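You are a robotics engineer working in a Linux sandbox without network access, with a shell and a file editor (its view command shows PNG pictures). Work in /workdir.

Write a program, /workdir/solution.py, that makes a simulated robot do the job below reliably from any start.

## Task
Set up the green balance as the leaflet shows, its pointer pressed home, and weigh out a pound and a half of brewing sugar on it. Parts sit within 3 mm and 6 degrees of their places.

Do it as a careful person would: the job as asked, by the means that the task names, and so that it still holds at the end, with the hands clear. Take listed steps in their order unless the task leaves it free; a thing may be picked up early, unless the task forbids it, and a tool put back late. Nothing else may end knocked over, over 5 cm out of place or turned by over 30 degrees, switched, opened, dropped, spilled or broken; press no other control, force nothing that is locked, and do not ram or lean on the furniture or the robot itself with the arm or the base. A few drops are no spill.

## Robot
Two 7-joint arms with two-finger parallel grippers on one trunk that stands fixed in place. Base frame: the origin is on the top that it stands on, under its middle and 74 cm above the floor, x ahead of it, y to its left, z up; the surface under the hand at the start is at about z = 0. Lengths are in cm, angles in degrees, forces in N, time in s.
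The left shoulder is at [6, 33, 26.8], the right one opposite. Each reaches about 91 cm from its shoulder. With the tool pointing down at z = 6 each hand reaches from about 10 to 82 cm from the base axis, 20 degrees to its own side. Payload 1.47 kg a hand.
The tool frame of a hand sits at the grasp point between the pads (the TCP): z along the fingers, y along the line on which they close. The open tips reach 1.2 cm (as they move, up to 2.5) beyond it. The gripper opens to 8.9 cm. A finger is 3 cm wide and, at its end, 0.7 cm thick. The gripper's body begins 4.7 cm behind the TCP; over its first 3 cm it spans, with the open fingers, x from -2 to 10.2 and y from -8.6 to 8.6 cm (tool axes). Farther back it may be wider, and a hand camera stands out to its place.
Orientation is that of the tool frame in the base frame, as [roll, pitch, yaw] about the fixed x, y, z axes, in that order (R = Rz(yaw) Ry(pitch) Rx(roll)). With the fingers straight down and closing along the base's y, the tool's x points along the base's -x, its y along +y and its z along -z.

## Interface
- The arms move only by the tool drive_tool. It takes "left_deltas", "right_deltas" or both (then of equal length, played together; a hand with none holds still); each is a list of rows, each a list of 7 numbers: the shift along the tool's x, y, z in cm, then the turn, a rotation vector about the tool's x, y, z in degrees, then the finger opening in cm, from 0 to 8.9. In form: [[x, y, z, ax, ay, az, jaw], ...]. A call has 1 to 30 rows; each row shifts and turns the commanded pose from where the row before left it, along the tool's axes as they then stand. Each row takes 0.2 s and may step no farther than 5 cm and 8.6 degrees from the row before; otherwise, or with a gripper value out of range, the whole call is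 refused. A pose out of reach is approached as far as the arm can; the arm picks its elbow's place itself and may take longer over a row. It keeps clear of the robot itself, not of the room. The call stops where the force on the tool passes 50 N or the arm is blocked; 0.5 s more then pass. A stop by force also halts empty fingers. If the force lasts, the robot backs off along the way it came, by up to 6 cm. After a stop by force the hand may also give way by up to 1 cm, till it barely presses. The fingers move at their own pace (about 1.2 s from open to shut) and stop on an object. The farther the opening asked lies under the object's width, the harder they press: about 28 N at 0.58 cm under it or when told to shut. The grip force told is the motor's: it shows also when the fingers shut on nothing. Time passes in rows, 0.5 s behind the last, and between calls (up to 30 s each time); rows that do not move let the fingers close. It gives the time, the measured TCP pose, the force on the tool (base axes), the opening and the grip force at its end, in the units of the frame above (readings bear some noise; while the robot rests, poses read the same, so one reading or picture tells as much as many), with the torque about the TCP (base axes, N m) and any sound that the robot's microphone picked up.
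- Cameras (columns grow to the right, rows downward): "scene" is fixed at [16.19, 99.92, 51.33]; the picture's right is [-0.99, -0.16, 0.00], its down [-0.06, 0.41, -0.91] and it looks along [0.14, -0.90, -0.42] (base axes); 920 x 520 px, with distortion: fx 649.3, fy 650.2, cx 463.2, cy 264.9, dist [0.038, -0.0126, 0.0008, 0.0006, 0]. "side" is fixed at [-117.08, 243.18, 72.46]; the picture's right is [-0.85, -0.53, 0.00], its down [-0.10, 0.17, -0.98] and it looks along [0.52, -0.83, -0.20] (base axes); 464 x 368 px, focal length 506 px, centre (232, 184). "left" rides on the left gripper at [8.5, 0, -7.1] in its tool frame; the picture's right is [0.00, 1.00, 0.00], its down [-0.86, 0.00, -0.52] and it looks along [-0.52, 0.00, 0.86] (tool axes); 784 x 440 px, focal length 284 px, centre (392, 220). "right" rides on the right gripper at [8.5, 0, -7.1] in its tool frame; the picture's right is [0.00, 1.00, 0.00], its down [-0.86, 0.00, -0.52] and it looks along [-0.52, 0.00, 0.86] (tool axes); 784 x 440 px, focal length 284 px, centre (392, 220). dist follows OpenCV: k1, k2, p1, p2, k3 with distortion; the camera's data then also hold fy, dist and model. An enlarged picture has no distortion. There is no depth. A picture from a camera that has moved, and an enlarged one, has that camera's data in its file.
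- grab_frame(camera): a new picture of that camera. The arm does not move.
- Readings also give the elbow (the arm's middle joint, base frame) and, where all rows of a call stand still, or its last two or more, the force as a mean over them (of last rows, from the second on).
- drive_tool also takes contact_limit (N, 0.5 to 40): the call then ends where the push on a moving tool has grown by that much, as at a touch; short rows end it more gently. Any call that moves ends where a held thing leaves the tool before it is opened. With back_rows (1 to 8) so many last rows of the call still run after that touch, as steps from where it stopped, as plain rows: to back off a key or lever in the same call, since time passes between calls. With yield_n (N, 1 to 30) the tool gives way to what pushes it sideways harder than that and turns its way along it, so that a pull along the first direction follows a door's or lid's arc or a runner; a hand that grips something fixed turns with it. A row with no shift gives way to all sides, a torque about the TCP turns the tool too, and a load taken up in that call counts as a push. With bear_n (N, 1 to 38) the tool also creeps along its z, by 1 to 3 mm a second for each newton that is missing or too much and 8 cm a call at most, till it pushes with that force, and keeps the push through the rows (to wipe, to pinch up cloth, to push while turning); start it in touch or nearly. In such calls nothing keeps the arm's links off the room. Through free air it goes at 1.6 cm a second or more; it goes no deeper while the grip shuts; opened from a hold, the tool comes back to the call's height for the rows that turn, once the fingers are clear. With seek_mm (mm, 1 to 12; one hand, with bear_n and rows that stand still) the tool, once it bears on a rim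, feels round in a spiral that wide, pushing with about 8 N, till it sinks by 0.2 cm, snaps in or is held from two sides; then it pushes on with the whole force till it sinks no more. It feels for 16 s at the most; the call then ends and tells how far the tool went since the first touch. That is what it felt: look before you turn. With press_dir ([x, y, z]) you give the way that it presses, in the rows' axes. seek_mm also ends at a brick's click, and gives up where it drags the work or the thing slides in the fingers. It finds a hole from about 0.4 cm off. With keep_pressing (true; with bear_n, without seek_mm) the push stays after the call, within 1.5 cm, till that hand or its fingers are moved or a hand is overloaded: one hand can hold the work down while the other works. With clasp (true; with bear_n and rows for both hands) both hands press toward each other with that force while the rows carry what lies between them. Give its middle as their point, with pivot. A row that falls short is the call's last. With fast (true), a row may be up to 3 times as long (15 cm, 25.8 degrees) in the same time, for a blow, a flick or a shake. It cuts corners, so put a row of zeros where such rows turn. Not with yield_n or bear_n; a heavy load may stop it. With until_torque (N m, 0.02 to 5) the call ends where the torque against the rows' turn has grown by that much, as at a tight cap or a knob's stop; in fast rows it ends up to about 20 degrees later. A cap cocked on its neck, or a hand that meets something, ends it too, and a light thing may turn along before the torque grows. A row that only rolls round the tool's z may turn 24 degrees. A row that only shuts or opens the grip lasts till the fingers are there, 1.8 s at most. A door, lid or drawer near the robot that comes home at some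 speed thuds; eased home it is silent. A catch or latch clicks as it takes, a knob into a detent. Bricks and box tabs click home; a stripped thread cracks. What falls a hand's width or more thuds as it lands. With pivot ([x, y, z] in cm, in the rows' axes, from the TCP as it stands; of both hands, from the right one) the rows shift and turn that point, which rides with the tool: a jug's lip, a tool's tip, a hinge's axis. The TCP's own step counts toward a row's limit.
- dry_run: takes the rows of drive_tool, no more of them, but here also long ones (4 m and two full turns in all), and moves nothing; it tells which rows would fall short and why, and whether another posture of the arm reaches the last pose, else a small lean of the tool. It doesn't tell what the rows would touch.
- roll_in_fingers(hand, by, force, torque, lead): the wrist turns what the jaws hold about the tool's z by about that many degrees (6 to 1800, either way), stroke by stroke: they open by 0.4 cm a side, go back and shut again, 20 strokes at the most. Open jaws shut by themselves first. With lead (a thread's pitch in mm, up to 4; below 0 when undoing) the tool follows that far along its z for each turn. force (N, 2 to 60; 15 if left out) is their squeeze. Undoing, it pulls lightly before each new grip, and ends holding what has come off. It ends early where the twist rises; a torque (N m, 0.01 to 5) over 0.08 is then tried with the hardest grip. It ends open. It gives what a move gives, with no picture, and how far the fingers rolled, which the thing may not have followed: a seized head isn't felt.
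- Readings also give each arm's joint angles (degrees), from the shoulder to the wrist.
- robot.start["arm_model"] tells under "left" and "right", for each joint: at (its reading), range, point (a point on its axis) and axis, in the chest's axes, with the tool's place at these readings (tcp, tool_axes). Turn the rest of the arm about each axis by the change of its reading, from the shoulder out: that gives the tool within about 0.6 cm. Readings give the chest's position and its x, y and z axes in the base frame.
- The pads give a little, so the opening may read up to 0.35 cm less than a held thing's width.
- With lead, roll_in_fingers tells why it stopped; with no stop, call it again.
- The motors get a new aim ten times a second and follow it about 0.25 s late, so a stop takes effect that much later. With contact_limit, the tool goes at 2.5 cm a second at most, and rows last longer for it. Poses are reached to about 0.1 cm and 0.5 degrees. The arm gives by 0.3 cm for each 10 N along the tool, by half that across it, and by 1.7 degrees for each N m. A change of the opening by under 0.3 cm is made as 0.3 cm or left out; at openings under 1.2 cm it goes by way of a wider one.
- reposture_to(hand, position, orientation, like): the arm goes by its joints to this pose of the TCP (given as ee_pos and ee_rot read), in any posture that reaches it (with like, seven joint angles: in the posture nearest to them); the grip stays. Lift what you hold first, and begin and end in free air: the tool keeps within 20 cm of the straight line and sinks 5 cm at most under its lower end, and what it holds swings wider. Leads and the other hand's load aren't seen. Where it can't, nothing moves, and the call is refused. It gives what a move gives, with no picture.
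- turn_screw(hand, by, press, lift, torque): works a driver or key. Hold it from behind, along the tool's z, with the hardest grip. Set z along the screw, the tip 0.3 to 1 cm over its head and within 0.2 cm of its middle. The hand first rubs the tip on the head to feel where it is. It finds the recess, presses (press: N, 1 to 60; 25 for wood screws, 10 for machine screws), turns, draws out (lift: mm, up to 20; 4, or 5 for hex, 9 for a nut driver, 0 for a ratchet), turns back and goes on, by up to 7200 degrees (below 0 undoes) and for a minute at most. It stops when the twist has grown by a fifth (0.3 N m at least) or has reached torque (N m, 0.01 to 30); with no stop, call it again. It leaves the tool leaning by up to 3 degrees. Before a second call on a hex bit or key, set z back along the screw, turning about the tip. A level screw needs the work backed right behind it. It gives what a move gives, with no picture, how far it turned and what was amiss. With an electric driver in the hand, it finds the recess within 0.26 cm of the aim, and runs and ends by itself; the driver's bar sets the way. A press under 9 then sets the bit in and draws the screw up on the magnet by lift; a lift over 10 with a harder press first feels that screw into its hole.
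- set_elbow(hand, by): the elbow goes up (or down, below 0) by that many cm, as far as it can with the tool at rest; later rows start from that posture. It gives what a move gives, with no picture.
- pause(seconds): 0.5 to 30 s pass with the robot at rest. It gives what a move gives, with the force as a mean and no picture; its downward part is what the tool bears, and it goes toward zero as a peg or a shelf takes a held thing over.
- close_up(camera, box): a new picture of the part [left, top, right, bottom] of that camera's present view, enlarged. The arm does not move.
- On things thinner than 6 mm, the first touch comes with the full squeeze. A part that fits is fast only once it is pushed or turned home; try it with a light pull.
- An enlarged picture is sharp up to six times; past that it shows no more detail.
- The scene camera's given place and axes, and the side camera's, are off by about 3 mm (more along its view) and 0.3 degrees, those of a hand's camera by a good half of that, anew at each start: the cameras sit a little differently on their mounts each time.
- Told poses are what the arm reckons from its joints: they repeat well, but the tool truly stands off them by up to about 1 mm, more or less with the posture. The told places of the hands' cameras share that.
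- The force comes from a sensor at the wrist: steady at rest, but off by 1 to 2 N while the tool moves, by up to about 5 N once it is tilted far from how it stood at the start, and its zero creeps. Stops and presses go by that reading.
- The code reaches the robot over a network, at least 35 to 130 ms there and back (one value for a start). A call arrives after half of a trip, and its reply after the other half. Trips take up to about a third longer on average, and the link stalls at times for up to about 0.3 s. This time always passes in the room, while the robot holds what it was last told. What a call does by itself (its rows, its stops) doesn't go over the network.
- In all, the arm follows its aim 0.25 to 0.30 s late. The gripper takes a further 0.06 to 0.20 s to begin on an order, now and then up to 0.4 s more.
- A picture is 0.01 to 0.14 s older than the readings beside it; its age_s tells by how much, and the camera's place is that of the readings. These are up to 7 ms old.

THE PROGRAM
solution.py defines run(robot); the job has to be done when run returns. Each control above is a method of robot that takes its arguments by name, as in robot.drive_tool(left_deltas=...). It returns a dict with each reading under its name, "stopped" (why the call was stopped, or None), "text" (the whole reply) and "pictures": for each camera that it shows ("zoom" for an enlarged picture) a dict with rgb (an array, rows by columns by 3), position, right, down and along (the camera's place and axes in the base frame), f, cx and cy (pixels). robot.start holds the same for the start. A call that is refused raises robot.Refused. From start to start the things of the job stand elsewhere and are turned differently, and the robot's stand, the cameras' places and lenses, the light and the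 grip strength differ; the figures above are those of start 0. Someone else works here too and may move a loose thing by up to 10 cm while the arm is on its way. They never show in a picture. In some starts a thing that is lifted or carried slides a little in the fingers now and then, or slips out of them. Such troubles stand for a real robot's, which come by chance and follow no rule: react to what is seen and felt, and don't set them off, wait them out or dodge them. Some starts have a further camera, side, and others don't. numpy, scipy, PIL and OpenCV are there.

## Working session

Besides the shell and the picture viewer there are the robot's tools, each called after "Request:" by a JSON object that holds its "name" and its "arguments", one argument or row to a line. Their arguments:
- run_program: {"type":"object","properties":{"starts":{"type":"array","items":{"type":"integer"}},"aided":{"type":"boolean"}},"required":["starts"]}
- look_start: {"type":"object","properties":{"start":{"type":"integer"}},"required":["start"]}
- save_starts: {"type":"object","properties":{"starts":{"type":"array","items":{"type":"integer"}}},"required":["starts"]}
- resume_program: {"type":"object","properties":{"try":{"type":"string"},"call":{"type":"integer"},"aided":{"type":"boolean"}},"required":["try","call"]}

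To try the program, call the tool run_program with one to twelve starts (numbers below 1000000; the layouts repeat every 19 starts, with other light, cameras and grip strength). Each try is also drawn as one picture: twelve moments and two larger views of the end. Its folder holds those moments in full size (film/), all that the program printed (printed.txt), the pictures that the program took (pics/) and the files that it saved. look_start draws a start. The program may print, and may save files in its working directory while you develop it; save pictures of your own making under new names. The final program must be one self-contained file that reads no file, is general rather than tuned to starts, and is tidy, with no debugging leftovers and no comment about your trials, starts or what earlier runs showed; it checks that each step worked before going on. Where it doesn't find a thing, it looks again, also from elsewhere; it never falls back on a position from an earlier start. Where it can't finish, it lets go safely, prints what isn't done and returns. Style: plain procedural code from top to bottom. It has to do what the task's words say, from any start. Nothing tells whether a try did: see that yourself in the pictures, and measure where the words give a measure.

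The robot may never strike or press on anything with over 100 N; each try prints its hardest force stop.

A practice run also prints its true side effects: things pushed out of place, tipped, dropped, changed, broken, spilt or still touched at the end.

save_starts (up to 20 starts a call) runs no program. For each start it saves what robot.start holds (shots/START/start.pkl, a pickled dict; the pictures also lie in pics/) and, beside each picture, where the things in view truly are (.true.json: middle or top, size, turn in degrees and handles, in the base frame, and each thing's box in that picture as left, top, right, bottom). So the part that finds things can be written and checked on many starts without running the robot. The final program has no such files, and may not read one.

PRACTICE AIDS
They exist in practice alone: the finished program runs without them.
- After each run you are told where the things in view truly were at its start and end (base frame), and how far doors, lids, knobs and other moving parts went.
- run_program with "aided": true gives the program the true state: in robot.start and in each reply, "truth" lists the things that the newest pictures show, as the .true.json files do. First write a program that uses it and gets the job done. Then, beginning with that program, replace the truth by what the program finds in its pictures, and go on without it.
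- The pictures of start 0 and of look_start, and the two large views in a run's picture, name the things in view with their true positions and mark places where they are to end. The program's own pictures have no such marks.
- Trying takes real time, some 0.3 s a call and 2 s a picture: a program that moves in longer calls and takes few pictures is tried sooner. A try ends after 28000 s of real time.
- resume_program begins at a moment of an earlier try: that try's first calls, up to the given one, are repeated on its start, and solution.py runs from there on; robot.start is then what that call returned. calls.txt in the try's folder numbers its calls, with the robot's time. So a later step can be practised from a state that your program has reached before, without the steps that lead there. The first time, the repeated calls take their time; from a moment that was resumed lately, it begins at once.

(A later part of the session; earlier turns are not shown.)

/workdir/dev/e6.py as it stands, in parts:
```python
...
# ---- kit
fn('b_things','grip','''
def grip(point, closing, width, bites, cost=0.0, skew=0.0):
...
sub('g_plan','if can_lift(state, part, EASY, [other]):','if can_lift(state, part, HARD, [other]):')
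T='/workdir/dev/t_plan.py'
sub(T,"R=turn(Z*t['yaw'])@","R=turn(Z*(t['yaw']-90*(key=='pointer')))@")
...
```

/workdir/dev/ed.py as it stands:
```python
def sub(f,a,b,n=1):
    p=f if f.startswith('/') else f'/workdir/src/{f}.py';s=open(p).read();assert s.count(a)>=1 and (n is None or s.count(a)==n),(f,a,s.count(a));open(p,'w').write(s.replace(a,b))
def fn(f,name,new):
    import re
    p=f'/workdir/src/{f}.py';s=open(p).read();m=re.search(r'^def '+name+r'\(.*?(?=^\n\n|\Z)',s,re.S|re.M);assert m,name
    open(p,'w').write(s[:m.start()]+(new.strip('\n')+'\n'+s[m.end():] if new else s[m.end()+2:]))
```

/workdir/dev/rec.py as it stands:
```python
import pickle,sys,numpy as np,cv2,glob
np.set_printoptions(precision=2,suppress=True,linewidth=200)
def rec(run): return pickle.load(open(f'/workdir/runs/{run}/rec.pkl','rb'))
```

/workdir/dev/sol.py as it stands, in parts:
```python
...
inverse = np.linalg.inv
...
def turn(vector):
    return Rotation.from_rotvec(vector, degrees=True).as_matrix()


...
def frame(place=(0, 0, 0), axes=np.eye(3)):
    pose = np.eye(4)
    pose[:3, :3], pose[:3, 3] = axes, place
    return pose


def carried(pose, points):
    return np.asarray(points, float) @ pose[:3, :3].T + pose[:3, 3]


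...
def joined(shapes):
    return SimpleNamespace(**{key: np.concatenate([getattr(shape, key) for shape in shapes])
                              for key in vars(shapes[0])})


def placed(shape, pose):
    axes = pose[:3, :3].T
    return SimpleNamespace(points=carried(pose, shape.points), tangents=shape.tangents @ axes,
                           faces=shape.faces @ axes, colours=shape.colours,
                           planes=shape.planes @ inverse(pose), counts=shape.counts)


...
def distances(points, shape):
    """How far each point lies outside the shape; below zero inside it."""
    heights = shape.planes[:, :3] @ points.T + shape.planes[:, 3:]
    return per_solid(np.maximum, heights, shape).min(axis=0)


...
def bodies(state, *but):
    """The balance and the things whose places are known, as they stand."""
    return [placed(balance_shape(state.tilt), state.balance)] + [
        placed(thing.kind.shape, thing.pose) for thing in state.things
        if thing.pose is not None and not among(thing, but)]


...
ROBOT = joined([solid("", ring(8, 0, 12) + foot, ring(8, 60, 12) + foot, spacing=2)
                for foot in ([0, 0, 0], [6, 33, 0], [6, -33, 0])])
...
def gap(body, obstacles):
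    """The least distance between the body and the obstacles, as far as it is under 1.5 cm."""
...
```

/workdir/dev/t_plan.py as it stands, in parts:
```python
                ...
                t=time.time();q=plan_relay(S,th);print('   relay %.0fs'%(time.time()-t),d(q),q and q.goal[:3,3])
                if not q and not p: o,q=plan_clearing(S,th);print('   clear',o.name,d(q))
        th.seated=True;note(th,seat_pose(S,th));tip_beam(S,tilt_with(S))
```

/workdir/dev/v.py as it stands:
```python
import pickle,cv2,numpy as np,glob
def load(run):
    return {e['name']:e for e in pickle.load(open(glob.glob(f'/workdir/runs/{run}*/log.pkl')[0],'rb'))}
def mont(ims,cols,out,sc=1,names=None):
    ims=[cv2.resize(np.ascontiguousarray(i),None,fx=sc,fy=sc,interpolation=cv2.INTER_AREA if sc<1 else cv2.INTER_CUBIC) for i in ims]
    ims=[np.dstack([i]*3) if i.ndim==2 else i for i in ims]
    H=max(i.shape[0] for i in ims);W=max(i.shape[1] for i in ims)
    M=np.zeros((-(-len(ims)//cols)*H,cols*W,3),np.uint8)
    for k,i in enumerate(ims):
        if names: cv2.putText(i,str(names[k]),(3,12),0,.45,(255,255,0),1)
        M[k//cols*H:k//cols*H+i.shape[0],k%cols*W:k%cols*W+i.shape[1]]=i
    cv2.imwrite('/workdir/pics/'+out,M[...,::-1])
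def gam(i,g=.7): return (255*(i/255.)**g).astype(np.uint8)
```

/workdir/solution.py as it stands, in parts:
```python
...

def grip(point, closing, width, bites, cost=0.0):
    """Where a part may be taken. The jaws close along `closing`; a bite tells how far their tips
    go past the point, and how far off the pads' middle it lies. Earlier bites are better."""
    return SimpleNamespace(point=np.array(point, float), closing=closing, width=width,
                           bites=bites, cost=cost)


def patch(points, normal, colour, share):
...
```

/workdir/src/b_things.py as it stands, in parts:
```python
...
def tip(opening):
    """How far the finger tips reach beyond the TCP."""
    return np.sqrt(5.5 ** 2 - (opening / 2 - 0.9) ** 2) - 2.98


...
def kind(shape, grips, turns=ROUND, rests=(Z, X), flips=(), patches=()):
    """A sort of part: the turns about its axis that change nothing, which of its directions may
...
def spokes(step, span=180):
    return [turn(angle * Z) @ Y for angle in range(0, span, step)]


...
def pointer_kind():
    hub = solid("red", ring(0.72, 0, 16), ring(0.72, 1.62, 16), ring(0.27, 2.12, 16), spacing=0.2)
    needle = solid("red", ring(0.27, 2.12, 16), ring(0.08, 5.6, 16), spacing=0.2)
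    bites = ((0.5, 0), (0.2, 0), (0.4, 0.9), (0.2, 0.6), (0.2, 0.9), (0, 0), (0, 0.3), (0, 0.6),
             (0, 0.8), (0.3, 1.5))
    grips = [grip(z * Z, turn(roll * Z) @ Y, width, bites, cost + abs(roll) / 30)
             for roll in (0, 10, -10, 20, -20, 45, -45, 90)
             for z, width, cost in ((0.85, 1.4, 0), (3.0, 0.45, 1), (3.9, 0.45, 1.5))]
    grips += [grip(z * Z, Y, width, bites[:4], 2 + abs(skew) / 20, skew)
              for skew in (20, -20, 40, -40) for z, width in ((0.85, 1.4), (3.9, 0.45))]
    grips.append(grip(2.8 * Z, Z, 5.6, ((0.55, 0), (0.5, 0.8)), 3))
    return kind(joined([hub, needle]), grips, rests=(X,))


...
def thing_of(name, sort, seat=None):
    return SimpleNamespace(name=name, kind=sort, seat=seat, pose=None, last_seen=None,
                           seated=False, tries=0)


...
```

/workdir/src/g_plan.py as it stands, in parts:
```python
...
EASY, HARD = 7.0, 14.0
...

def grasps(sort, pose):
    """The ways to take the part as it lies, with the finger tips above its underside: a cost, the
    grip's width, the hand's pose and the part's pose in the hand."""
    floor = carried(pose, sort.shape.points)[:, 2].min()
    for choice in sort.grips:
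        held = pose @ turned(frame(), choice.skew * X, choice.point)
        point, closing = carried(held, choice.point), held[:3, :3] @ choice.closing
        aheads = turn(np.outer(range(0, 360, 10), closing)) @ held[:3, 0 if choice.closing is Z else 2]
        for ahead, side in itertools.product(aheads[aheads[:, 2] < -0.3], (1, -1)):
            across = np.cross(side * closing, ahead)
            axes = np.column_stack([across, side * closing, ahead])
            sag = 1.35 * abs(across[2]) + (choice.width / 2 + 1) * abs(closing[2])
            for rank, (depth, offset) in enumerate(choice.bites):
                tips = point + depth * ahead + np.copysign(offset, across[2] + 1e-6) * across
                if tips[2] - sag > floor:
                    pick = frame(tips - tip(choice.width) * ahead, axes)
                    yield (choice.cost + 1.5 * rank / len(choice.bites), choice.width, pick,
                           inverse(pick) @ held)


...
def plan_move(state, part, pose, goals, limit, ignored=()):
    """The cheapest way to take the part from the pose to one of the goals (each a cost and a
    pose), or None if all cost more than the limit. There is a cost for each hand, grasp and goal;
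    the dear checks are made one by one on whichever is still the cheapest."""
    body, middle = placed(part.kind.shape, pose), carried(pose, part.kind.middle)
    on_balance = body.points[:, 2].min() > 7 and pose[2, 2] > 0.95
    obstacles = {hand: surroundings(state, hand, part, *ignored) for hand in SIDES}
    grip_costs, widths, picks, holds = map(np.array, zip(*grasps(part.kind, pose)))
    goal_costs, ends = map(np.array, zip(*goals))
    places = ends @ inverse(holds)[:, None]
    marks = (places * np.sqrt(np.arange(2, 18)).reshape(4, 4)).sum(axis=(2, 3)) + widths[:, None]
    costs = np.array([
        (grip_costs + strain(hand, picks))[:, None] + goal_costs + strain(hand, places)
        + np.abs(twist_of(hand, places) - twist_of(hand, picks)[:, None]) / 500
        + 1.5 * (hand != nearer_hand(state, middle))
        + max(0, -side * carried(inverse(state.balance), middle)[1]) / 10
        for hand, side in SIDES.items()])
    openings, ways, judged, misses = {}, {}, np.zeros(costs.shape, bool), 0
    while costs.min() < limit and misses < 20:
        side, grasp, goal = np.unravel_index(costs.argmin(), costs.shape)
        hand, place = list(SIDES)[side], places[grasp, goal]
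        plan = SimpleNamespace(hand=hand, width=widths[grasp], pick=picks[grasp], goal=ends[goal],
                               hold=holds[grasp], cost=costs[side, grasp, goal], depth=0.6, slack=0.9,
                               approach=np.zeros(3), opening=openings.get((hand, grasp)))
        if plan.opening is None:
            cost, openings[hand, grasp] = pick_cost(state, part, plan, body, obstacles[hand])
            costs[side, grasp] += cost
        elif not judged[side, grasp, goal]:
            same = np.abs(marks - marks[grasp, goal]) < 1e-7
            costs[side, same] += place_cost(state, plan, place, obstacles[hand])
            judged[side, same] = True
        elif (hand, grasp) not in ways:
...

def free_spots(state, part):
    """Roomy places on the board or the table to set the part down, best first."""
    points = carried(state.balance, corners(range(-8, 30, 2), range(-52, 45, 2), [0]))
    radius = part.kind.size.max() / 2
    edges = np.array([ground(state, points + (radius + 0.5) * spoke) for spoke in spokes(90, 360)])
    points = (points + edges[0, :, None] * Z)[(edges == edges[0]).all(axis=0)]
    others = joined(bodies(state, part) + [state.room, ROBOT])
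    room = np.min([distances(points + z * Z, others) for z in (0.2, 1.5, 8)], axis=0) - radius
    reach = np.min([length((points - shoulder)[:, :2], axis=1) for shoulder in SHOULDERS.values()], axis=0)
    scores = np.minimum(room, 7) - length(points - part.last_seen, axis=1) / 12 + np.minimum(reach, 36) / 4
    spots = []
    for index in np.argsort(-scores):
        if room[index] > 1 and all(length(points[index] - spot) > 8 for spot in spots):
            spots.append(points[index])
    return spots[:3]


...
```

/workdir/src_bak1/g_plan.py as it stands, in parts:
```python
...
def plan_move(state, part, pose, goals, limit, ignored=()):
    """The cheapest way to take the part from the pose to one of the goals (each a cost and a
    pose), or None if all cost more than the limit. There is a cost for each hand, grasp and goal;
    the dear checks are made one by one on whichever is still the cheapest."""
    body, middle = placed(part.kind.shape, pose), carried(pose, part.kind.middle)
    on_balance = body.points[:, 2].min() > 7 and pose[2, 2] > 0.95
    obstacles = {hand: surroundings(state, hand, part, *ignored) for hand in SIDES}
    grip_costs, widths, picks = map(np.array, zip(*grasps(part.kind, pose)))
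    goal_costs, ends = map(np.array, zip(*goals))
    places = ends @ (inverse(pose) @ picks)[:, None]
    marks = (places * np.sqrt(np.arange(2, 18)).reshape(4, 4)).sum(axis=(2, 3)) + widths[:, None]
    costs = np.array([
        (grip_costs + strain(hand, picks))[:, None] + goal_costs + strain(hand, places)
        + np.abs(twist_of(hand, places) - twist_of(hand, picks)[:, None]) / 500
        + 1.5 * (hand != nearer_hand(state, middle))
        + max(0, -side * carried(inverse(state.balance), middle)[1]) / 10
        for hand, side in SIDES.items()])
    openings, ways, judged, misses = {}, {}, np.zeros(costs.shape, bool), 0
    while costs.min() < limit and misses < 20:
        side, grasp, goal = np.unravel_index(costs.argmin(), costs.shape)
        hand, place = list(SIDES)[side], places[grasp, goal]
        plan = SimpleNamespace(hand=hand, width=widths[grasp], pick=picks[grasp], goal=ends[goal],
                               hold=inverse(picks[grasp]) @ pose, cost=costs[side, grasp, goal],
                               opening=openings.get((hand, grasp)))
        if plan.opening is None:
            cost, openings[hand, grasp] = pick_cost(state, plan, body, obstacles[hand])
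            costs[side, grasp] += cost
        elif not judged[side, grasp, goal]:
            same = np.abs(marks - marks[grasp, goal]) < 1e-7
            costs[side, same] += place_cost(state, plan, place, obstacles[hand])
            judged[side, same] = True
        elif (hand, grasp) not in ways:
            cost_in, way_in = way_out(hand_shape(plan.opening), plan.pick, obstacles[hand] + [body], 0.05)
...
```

```bash
cd /workdir/dev && cat > pics.py <<'E'
# usage: pics.py run first last [cols] [scale] : montage of the pictures taken by those calls
from rec import *
from v import mont,gam
s,c=rec(sys.argv[1]);a,b=int(sys.argv[2]),int(sys.argv[3])
L=[(i+1,gam(cv2.imdecode(p['rgb'],1),.8)) for i,(n,k,r) in enumerate(c) if a<=i+1<=b and r for p in r['pictures'].values()]
mont([l[1] for l in L],int((sys.argv+[2])[4]),'m1.png',float((sys.argv+[.7,.7])[5]),[l[0] for l in L])
E
python pics.py 012_start57 190 203
```

```text
(no output)
```

View /workdir/pics/m1.png

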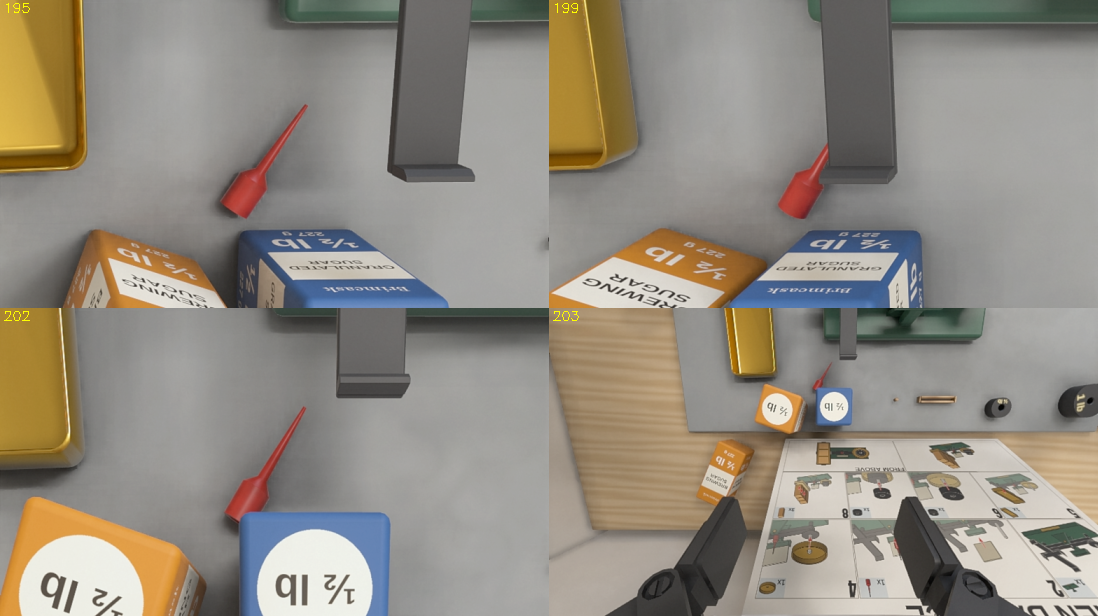

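```bash
cd /workdir/dev && cat > e7.py <<'E'
from ed import *
fn('b_things','grip','''
def grip(point, closing, width, bites, cost=0.0):
    """Where a part may be taken. The jaws close along `closing`; a bite tells how far their tips
    go past the point, and how far off the pads' middle it lies. Earlier bites are better."""
    return SimpleNamespace(point=np.array(point, float), closing=closing, width=width,
                           bites=bites, cost=cost)
''')
sub('b_things','''    grips += [grip(z * Z, Y, width, bites[:4], 2 + abs(skew) / 20, skew)
              for skew in (20, -20, 40, -40) for z, width in ((0.85, 1.4), (3.9, 0.45))]
''','')
sub('b_things',''',
             (0, 0.8), (0.3, 1.5))''',''',
             (0, 0.8))''')
fn('g_plan','grasps','''
def grasps(sort, pose):
    """The ways to take the part as it lies, with the finger tips above its underside: a cost, the
    grip's width and the hand's pose."""
    floor = carried(pose, sort.shape.points)[:, 2].min()
    for choice in sort.grips:
        point, closing = carried(pose, choice.point), pose[:3, :3] @ choice.closing
        aheads = turn(np.outer(range(0, 360, 10), closing)) @ pose[:3, 0 if choice.closing is Z else 2]
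        for ahead, side in itertools.product(aheads[aheads[:, 2] < -0.3], (1, -1)):
            across = np.cross(side * closing, ahead)
            axes = np.column_stack([across, side * closing, ahead])
            sag = 1.35 * abs(across[2]) + (choice.width / 2 + 1) * abs(closing[2])
            for rank, (depth, offset) in enumerate(choice.bites):
                tips = point + depth * ahead + np.copysign(offset, across[2] + 1e-6) * across
                if tips[2] - sag > floor:
                    yield (choice.cost + 1.5 * rank / len(choice.bites), choice.width,
                           frame(tips - tip(choice.width) * ahead, axes))
''')
sub('g_plan','grip_costs, widths, picks, holds = map','grip_costs, widths, picks = map')
sub('g_plan','inverse(holds)[:, None]','(inverse(pose) @ picks)[:, None]')
sub('g_plan','hold=holds[grasp], cost=costs[side, grasp, goal], depth=0.6, slack=0.9,\n                               approach=np.zeros(3), opening=openings.get((hand, grasp)))','hold=inverse(picks[grasp]) @ pose, cost=costs[side, grasp, goal],\n                               depth=0.6, slack=0.9, approach=np.zeros(3),\n                               opening=openings.get((hand, grasp)))')
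sub('g_plan','def free_spots(','''def room_at(state, part, points):
    """How far the other things are from the points and from the air above them."""
    others = joined(bodies(state, part) + [state.room, ROBOT])
    return np.min([distances(points + z * Z, others) for z in (0.2, 1.5, 8)], axis=0)


def free_spots(''')
sub('g_plan','''    others = joined(bodies(state, part) + [state.room, ROBOT])
    room = np.min([distances(points + z * Z, others) for z in (0.2, 1.5, 8)], axis=0) - radius
''','''    room = room_at(state, part, points) - radius
''')
open('/workdir/src/g_plan.py','a').write('''def plan_nudge(state, part):
    """A stroke of the finger tips, from behind the part, that pushes it towards more room."""
    body, pushes = placed(part.kind.shape, part.pose), np.array(spokes(30, 360))
    foot = np.r_[part.last_seen[:2], body.points[:, 2].min() + 0.3]
    room = room_at(state, part, foot + 4 * pushes) + state.random.uniform(0, 1, len(pushes))
    for push in pushes[np.argsort(-room)[:7]]:
        if gap(placed(body, frame(2 * push + 0.5 * Z)), bodies(state, part) + [state.room]) > 0:
            behind = foot - np.outer(np.arange(0.5, 12, 0.6), push)
            behind = behind[distances(behind + 0.4 * Z, body) > 0.2][:4]
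            strokes = kind(body, [grip(point, spoke, 0.0, ((0, 0), (0, 1.35)), index / 2)
                                  for index, point in enumerate(behind) for spoke in spokes(15)])
            plan = plan_move(state, thing_of(part.name, strokes), frame(), [(0, frame(5 * push))],
                             HARD, [part])
            if plan:
                return plan
    return None


''')
T='/workdir/dev/t_plan.py'
sub(T,"if not q and not p: o,q=","if not q and not p: t=time.time();q=plan_nudge(S,th);print('   nudge %.0fs'%(time.time()-t),d(q),q and q.goal[:3,3]);o,q=")
sub(T,"tilt=0,","tilt=0,random=np.random.default_rng(0),")
E
python e7.py && (timeout 560 python t_plan.py 0 1 6 > p1.txt 2>&1 & timeout 560 python t_plan.py 13 16 17 18 > p2.txt 2>&1; wait; cat p1.txt p2.txt | cut -c1-170)
```

```text
== 0
pointer 3s None
   relay 7s None None
   nudge 2s r 6.9 w0.0 o1.0 pick lean 50@-120 cam 60 place lean 50@-120 cam 60 z0.00 in [-2. -3.  3.] up [0. 0. 4.] [-2.5  -4.33  0.  ]
   clear pointer None
half-pound 1s l 3.8 w4.6 o6.8 pick lean 40@97 cam -83 place lean 40@60 cam -120 z11.10 in [0. 0. 4.] up [0. 0. 4.]
third pack 0s None
   relay 0s r 4.8 w5.3 o7.5 pick lean 20@-27 cam -27 place lean 70@-135 cam 45 z0.00 in [0. 0. 4.] up [0. 0. 4.] [ 58.5 -31.    0. ]
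== 1
pointer 3s None
   relay 12s r 11.3 w0.5 o1.4 pick lean 28@-168 cam -38 place lean 28@43 cam 173 z1.63 in [0. 0. 4.] up [0. 0. 4.] [ 49.3  -29.     1.63]
== 6
pointer 3s l 12.5 w0.5 o1.4 pick lean 28@91 cam -39 place lean 70@-160 cam -160 z7.55 in [-0.  2.  4.] up [0. 0. 4.]
   relay 6s r 1.7 w1.4 o3.6 pick lean 0@149 cam 134 place lean 0@-135 cam 135 z0.73 in [0. 0. 4.] up [0. 0. 4.] [ 60.48 -40.98   0.73]
== 13
pointer 1s r 6.6 w0.5 o2.7 pick lean 30@125 cam 125 place lean 60@-105 cam 75 z7.55 in [0. 0. 4.] up [0. 0. 4.]
== 16
pointer 3s None
   relay 6s None None
   nudge 21s None None
   clear third pack of brewing sugar r 0.0 w5.3 o7.5 pick lean 0@-180 cam -0 place lean 0@165 cam -15 z0.00 in [0. 0. 4.] up [0. 0. 4.]
== 17
pointer 3s r 9.7 w0.5 o2.7 pick lean 22@162 cam 12 place lean 70@160 cam 160 z7.55 in [0. 0. 4.] up [0. 0. 4.]
   relay 2s l 1.5 w1.4 o3.6 pick lean 10@8 cam 8 place lean 10@-0 cam 0 z0.73 in [0. 0. 4.] up [0. 0. 4.] [59.3  42.    0.73]
third pack 0s None
   relay 0s r 3.0 w5.3 o7.5 pick lean 20@-35 cam -35 place lean 70@135 cam -45 z0.00 in [0. 0. 4.] up [0. 0. 4.] [ 42.5 -38.    0. ]
== 18
pointer 2s r 6.7 w0.5 o2.7 pick lean 22@84 cam 114 place lean 70@160 cam -20 z7.55 in [0. 0. 4.] up [0. 2. 5.]
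third pack 0s r 3.9 w5.3 o7.5 pick lean 70@111 cam -69 place lean 20@-0 cam -0 z10.00 in [0. 0. 4.] up [0. 0. 4.]
```

```bash
cd /workdir && wc -l src/*.py dev/*.py && cat src/a_geom.py src/b_things.py
```

```text
   149 src/a_geom.py
   205 src/b_things.py
   143 src/c_vision.py
   179 src/d_search.py
   212 src/e_motion.py
   186 src/f_look.py
   242 src/g_plan.py
   250 src/h_steps.py
     5 dev/build.py
    18 dev/col.py
    36 dev/col2.py
    80 dev/dbg.py
    38 dev/dims.py
    86 dev/e1.py
    43 dev/e2.py
    75 dev/e3.py
    33 dev/e4.py
    81 dev/e5.py
   199 dev/e6.py
    68 dev/e7.py
     6 dev/ed.py
    16 dev/harvest.py
    15 dev/hs.py
    55 dev/lib0.py
    77 dev/lib1.py
    12 dev/mont.py
     6 dev/pics.py
     3 dev/rec.py
    20 dev/replay.py
  1566 dev/sol.py
    10 dev/t1.py
    12 dev/t_cal.py
    17 dev/t_cal2.py
    10 dev/t_dims.py
    17 dev/t_fb.py
    10 dev/t_fk.py
    12 dev/t_hs.py
    27 dev/t_ik.py
     7 dev/t_maps.py
    37 dev/t_plan.py
    15 dev/t_ptr.py
    10 dev/t_rp.py
    17 dev/t_search.py
     8 dev/t_show.py
    41 dev/tri.py
    33 dev/u.py
    13 dev/v.py
    36 dev/x_elbow.py
  4436 total
"""Sets up the green kitchen balance and weighs out a pound and a half of brewing sugar.

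Lengths are in cm, angles in degrees and forces in N; a pose is a 4 x 4 matrix. Every thing is a
set of convex solids, which serves both to fit it to pictures and to keep the hands off it.
"""
import heapq
import itertools
from functools import lru_cache
from types import SimpleNamespace

import cv2
import numpy as np
from scipy import ndimage, optimize
from scipy.spatial import ConvexHull
from scipy.spatial.transform import Rotation

X, Y, Z = np.eye(3)
inverse = np.linalg.inv
length = np.linalg.norm


# ---------------------------------------------------------------------------------------------
# Poses and shapes
# ---------------------------------------------------------------------------------------------

def unit(vectors):
    return vectors / np.maximum(length(vectors, axis=-1, keepdims=True), 1e-9)


def wrap(angle):
    return (angle + 180) % 360 - 180


def bearing(vector):
    return np.degrees(np.arctan2(vector[..., 1], vector[..., 0]))


def turn(vector):
    return Rotation.from_rotvec(vector, degrees=True).as_matrix()


def turn_of(matrix):
    return Rotation.from_matrix(matrix).as_rotvec(degrees=True)


def swing(start, end):
    """The shortest turn, as a rotation vector, from one direction to another."""
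    axis = np.cross(start, end)
    return unit(axis + 1e-8 * X) * np.degrees(np.arctan2(length(axis), start @ end))


def frame(place=(0, 0, 0), axes=np.eye(3)):
    pose = np.eye(4)
    pose[:3, :3], pose[:3, 3] = axes, place
    return pose


def carried(pose, points):
    return np.asarray(points, float) @ pose[:3, :3].T + pose[:3, 3]


def shifted(pose, shift):
    return frame(shift) @ pose


def turned(pose, vector, pivot):
    axes = turn(vector)
    return frame(pivot - axes @ pivot, axes) @ pose


def apart(first, second):
    """The distance and the angle between two poses."""
    step = inverse(first) @ second
    return length(step[:3, 3]), length(turn_of(step[:3, :3]))


def corners(xs, ys, zs):
    return np.array(list(itertools.product(xs, ys, zs)), float)


def ring(radius, z, count=32):
    angles = np.arange(count) * 2 * np.pi / count
    radius /= np.cos(np.pi / count)
    return np.c_[radius * np.cos(angles), radius * np.sin(angles), np.full(count, z)]


def solid(colour, *point_sets, spacing=0.4):
    """The convex hull of the points: its planes, and points along its edges with their faces."""
    hull = ConvexHull(np.vstack(point_sets))
    normals = hull.equations[:, :3]
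    points, tangents, faces = [], [], []
    for face, (triangle, neighbours) in enumerate(zip(hull.simplices, hull.neighbors)):
        for index, other in enumerate(neighbours):
            if face < other and normals[face] @ normals[other] < 0.9999:
                start, end = hull.points[np.delete(triangle, index)]
                count = int(np.ceil(length(end - start) / spacing))
                points += [start + (end - start) * (k + 0.5) / count for k in range(count)]
                tangents += [(end - start) / count] * count
                faces += [normals[[face, other]]] * count
    planes = np.unique(hull.equations.round(6) + 0.0, axis=0)
    return SimpleNamespace(points=np.array(points), tangents=np.array(tangents),
                           faces=np.array(faces), colours=np.full(len(points), colour),
                           planes=planes, counts=np.array([len(planes)]))


def box(colour, xs, ys, zs, spacing=0.4):
    return solid(colour, corners(xs, ys, zs), spacing=spacing)


def vessel(shape, floor):
    """An open vessel keeps all its edges, but only its floor is solid."""
    shape.planes[shape.planes[:, 2].argmax(), 3] = -floor
    return shape


def joined(shapes):
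    return SimpleNamespace(**{key: np.concatenate([getattr(shape, key) for shape in shapes])
                              for key in vars(shapes[0])})


def placed(shape, pose):
    axes = pose[:3, :3].T
    return SimpleNamespace(points=carried(pose, shape.points), tangents=shape.tangents @ axes,
                           faces=shape.faces @ axes, colours=shape.colours,
                           planes=shape.planes @ inverse(pose), counts=shape.counts)


def per_solid(operation, values, shape):
    ends = np.cumsum(shape.counts).tolist()
    return np.array([operation.reduce(values[start:end]) for start, end in zip([0] + ends, ends)])


def distances(points, shape):
    """How far each point lies outside the shape; below zero inside it."""
    heights = shape.planes[:, :3] @ points.T + shape.planes[:, 3:]
    return per_solid(np.maximum, heights, shape).min(axis=0)


def hidden(eye, points, shape):
    """Which points the shape hides from the eye."""
    near = (shape.planes[:, :3] @ eye + shape.planes[:, 3])[:, None]
    far = shape.planes[:, :3] @ points.T + shape.planes[:, 3:]
    crossing = np.abs(near) / (np.abs(near - far) + 1e-9)
    enters = np.where(near > 0, np.where(far < 0, crossing, np.inf), 0)
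    leaves = np.where((near <= 0) & (far > 0), crossing, 1)
    enters, leaves = per_solid(np.maximum, enters, shape), per_solid(np.minimum, leaves, shape)
    return ((enters > 0.03) & (leaves > enters + 0.002)).any(axis=0)


# ---------------------------------------------------------------------------------------------
# The hand
# ---------------------------------------------------------------------------------------------

SIDES = {"left": 1, "right": -1}
OTHER = {"left": "right", "right": "left"}
SHOULDERS = {hand: np.array([6.0, 33.0 * side, 26.8]) for hand, side in SIDES.items()}
DOWN = np.diag([-1.0, 1.0, -1.0])
OPEN = 8.9
CAMERA = frame([8.5, 0, -7.1], turn(-31.17 * Y) @ turn(90 * Z))
FOCAL, PICTURE = 283.6, np.array([784, 440])


def tip(opening):
    """How far the finger tips reach beyond the TCP."""
    return np.sqrt(5.5 ** 2 - (opening / 2 - 0.9) ** 2) - 2.98


@lru_cache(maxsize=None)
def hand_shape(opening):
    end, inner = tip(opening), opening / 2
    joint_y = np.interp(opening, [0, 3, 6, OPEN], [5.2, 6.6, 7.8, 8.7])
    joint_z = np.interp(opening, [0, 3, 6, OPEN], [-3.7, -4.5, -5.5, -6.8])
    solids = [solid("", corners([-2.5, 2.5], [-5.2, 5.2], [-4.6]),
                    corners([-3.8, 3.8], [-5.2, 5.2], [-15]), spacing=1.5),
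              box("", [-5.4, -3], [-2.5, 2.5], [-12, -8.5], 1.5),
              solid("", carried(CAMERA, corners([-1.4, 1.4], [-1.4, 1.4], [-2.9, -0.1])),
                    corners([3.7], [-1, 1], [-13.5, -11]), spacing=1.5),
              solid("", ring(4.5, -15, 8), ring(4.5, -30, 8), spacing=2)]
    for side in (-1, 1):
        pad = [side * inner, side * (inner + 0.7)]
        solids += [solid("", corners([-1.5, 1.5], pad, [end - 4.1, end - 0.15]),
                         corners([-1.35, 1.35], pad, [end])),
                   box("", [-0.75, 0.75], [side * inner, side * (inner + 1.3)],
                       [end - 4.5, end - 1], 0.8),
                   solid("", corners([-1.3, 1.3], [side * (inner + 0.3), side * (inner + 1.6)],
                                     [end - 3.8]),
                         corners([-0.7, 0.7], [side * joint_y], [joint_z + 0.4, joint_z - 1]),
                         corners([-1.3, 1.3], [side * 1.5], [-6]), spacing=0.8)]
    return joined(solids)


# ---------------------------------------------------------------------------------------------
# The kit. The balance's frame lies on the table under its pivot, with x towards the leaflet and
# y towards the spike; a part's frame lies in the middle of its foot.
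# ---------------------------------------------------------------------------------------------

BOARD_TOP = 0.9
ROUND = range(0, 360, 15)
BEAM_ARM, BEAM_SWING, PIVOT = 10.0, 4.0, 6.7 * Z
BOARD = box("", [-11, 21], [-40, 40], [-1, BOARD_TOP], 1)
LEAFLET = solid("", corners([22.2, 42], [-22.3, 22.3], [0, 0.4]),
                corners([40.3, 42], [-22.3, 22.3], [26.5]), spacing=1)
FRAME = joined([
    box("green", [-5, 5], [-13.5, 13.5], [BOARD_TOP, 2.7]),
    box("green", [2.25, 3.35], [-3.4, 3.4], [7.95, 9.6]),
    *(solid("green", corners(xs, [-3.2, 3.2], [2.7]), corners(xs, [-1.05, 1.05], [7.6]))
      for xs in ([1.3, 1.95], [-1.3, -1.95])),
    box("", [14.4, 15.6], [4.05, 10.95], [BOARD_TOP, 2.1]),
    box("", [14.7, 15.3], [-0.3, 0.3], [BOARD_TOP, 2.1])])
BEAM = joined([box("dark", [-1.1, 1.1], [-10.5, 10.5], [6.1, 7.3]),
               solid("", ring(0.3, 7.3, 8), ring(0.3, 8.6, 8))])
SPIKE = joined([solid("dark", ring(2.39, 8.55), ring(2.39, 8.9)),
                solid("", ring(0.5, 8.9, 8), ring(0.5, 14.7, 8))])
CRADLE = joined([box("dark", [-10.2, 10.2], [-1.2, 1.2], [8.55, 8.9]),
                 box("dark", [-1.2, 1.2], [-4.2, 4.2], [8.55, 8.9]),
                 *(box("dark", [9.8 * side, 10.2 * side], [-1.2, 1.2], [8.9, 10.2])
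                   for side in (-1, 1)),
                 *(box("dark", [-1.2, 1.2], [3.85 * side, 4.2 * side], [8.9, 10.2])
                   for side in (-1, 1))])


def balance_shape(tilt):
    """The balance with its beam level (0), or its spike's side down (1) or up (-1)."""
    arm = turn(-tilt * BEAM_SWING * X) @ (BEAM_ARM * Y)
    return joined([FRAME, placed(BEAM, turned(frame(), -tilt * BEAM_SWING * X, PIVOT)),
                   placed(SPIKE, frame(arm)), placed(CRADLE, frame(-arm))])


def grip(point, closing, width, bites, cost=0.0):
    """Where a part may be taken. The jaws close along `closing`; a bite tells how far their tips
    go past the point, and how far off the pads' middle it lies. Earlier bites are better."""
    return SimpleNamespace(point=np.array(point, float), closing=closing, width=width,
                           bites=bites, cost=cost)


def patch(points, normal, colour, share):
    """A stretch of a part's surface, and the share of it that has the colour."""
    return SimpleNamespace(points=points + 0.05 * normal, normal=normal, colour=colour, share=share)


def kind(shape, grips, turns=ROUND, rests=(Z, X), flips=(), patches=()):
    """A sort of part: the turns about its axis that change nothing, which of its directions may
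    point up at rest, and the flips that only its patches tell apart."""
    low, high = shape.points.min(axis=0), shape.points.max(axis=0)
    return SimpleNamespace(shape=shape, colour=shape.colours[0], middle=(low + high) / 2,
                           size=high - low, grips=grips, turns=turns, rests=rests, flips=flips,
                           patches=patches)


def spokes(step, span=180):
    return [turn(angle * Z) @ Y for angle in range(0, span, step)]


def disc(radii, z):
    return np.vstack([ring(radius, z, 48) for radius in radii])


def weight_kind(radius, height):
    bites = ((0.5, 0), (0.15, 0), (0.2, 0.6))
    return kind(solid("dark", ring(radius, 0), ring(radius, height)),
                [grip(height / 2 * Z, spoke, 2 * radius, bites) for spoke in spokes(15)],
                flips=[180 * Y])


def pack_kind(colour, height):
    patches = [patch(disc([1.6, 1.9], height), Z, colour, 0.0),
               patch(disc([1.6, 1.9], 0), -Z, colour, 1.0)]
    for side in spokes(90, 360):
        row = 2.55 * side + np.outer(np.linspace(-2.2, 2.2, 20), np.cross(Z, side))
        patches += [patch(row + 0.67 * height * Z, side, colour, 0.0),
                    patch(row + 0.33 * height * Z, side, colour, 0.8)]
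    grips = [grip(z * Z, spoke, 5.3, ((1.5, 0), (0.3, 0)), cost) for spoke in spokes(90)
             for z, cost in ((height - 2.2, 0), (height / 2 + 1, 0.1), (2.5, 1))]
    return kind(box(colour, [-2.55, 2.55], [-2.55, 2.55], [0, height]), grips, (0, 90, 180, 270),
                (Z, X, Y), [180 * Y], patches)


def plate_kind():
    quarters = [angle * X for angle in (0, 90, 180, 270)]
    patches = []
    for side in (-1, 1):
        scale = corners([0.2 * side], np.linspace(-2, 2, 60), np.linspace(3.2, 5.4, 16))
        for quarter, share in zip(quarters, (0.14, 0.07, 0.0, 0.07)):
            patches.append(patch(carried(turned(frame(), quarter, 2.9 * Z), scale), side * X,
                                 "print", share))
    grips = [grip((0, 0, 4.0), X, 0.4, ((1.2, 0), (0.2, 0))),
             grip((0, 0, 4.0), Y, 6.0, ((0.6, 0), (0.12, 0), (0, 1.0)), 1),
             *(grip(point, X, 0.4, ((0.8, 0), (0, 0)), 0.5)
               for point in ((0, 1.5, 3.8), (0, -1.5, 3.8), (0, 0, 1.6)))]
    return kind(box("cream", [-0.2, 0.2], [-3, 3], [0, 5.8]), grips, (0, 180), (X,), quarters[1:],
                patches)


def pointer_kind():
    hub = solid("red", ring(0.72, 0, 16), ring(0.72, 1.62, 16), ring(0.27, 2.12, 16), spacing=0.2)
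    needle = solid("red", ring(0.27, 2.12, 16), ring(0.08, 5.6, 16), spacing=0.2)
    bites = ((0.5, 0), (0.2, 0), (0.4, 0.9), (0.2, 0.6), (0.2, 0.9), (0, 0), (0, 0.3), (0, 0.6),
             (0, 0.8))
    grips = [grip(z * Z, turn(roll * Z) @ Y, width, bites, cost + abs(roll) / 30)
             for roll in (0, 10, -10, 20, -20, 45, -45, 90)
             for z, width, cost in ((0.85, 1.4, 0), (3.0, 0.45, 1), (3.9, 0.45, 1.5))]
    grips.append(grip(2.8 * Z, Z, 5.6, ((0.55, 0), (0.5, 0.8)), 3))
    return kind(joined([hub, needle]), grips, rests=(X,))


def dish_kind():
    bites = ((0.5, 0), (0.1, 0), (0.1, 0.6))
    return kind(vessel(solid("brass", ring(4.2, 0), ring(4.55, 0.65), ring(4.58, 1.7)), 0.4),
                [grip(4.31 * spoke + 1.1 * Z, spoke, 0.55, bites) for spoke in spokes(15, 360)],
                rests=(Z,), flips=[180 * Y])


def pan_kind():
    rounded = [ring(radius, z, 12) + corner for radius, z in ((0.2, 0), (0.6, 1), (0.6, 3))
               for corner in corners([-9, 9], [-3, 3], [0])]
    bites = ((0.7, 0), (0.2, 0))
    grips = [grip((x, 0, 2), Y, 7.4, bites, abs(x) / 3) for x in (-3.5, 0, 3.5)]
    grips += [grip((x, y, 2), Y, 0.4, bites, 2) for x in (-3.5, 0, 3.5) for y in (-3.5, 3.5)]
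    return kind(vessel(solid("brass", *rounded), 0.4), grips, (0, 180), (Z,), [180 * Y])


def seat_of(place, mouth, slack, pounds=0.0, play=0.25, lifts=(0,), approach=(0, 0, 0)):
    """A part's place on the level balance. The part comes in from `approach` beside it and goes
    straight down from the height `mouth`. It is let go one of the `lifts` above the place, or
    where it sticks with under the share `slack` of its way to go; it may end `play` off."""
    return SimpleNamespace(place=np.array(place), mouth=mouth, slack=slack, pounds=pounds,
                           play=play, lifts=lifts, approach=np.array(approach))


def thing_of(name, sort, seat=None):
    return SimpleNamespace(name=name, kind=sort, seat=seat, pose=None, last_seen=None,
                           seated=False, tries=0)


def kit():
    """The parts in the leaflet's order, then the things that are to stay where they are."""
    pack = pack_kind("orange", 11.8)
    return [
        thing_of("scale plate", plate_kind(), seat_of((2.8, 0, 8.4), 9.6, 0.5)),
        thing_of("pointer", pointer_kind(), seat_of((0, 0, 7.35), 8.6, 0.5, lifts=(0.2, 0.6, 0.8))),
        thing_of("weight dish", dish_kind(),
                 seat_of((0, BEAM_ARM, 8.9), 14.7, 0.6, 0.4, 0.3, lifts=(0, 0.35, 0.7))),
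        thing_of("pan", pan_kind(), seat_of((0, -BEAM_ARM, 8.9), 10.2, 0.2, 0.4)),
        thing_of("one-pound weight", weight_kind(2.9, 2.5),
                 seat_of((0, BEAM_ARM, 9.3), 14.7, 0.3, 1.0, 0.4)),
        thing_of("half-pound weight", weight_kind(2.3, 2.0),
                 seat_of((0, BEAM_ARM, 11.8), 14.7, 0.4, 0.5, 0.4)),
        *(thing_of(f"{count} pack of brewing sugar", pack,
                   seat_of((x, -BEAM_ARM, 9.3), 11.9, 0.4, 0.5, 0.8, approach=(-1, -7.5, 0)))
          for count, x in (("first", 6), ("second", 0), ("third", -6))),
        thing_of("quarter-pound weight", weight_kind(1.8, 1.7)),
        thing_of("pack of granulated sugar", pack_kind("blue", 9.6))]
```

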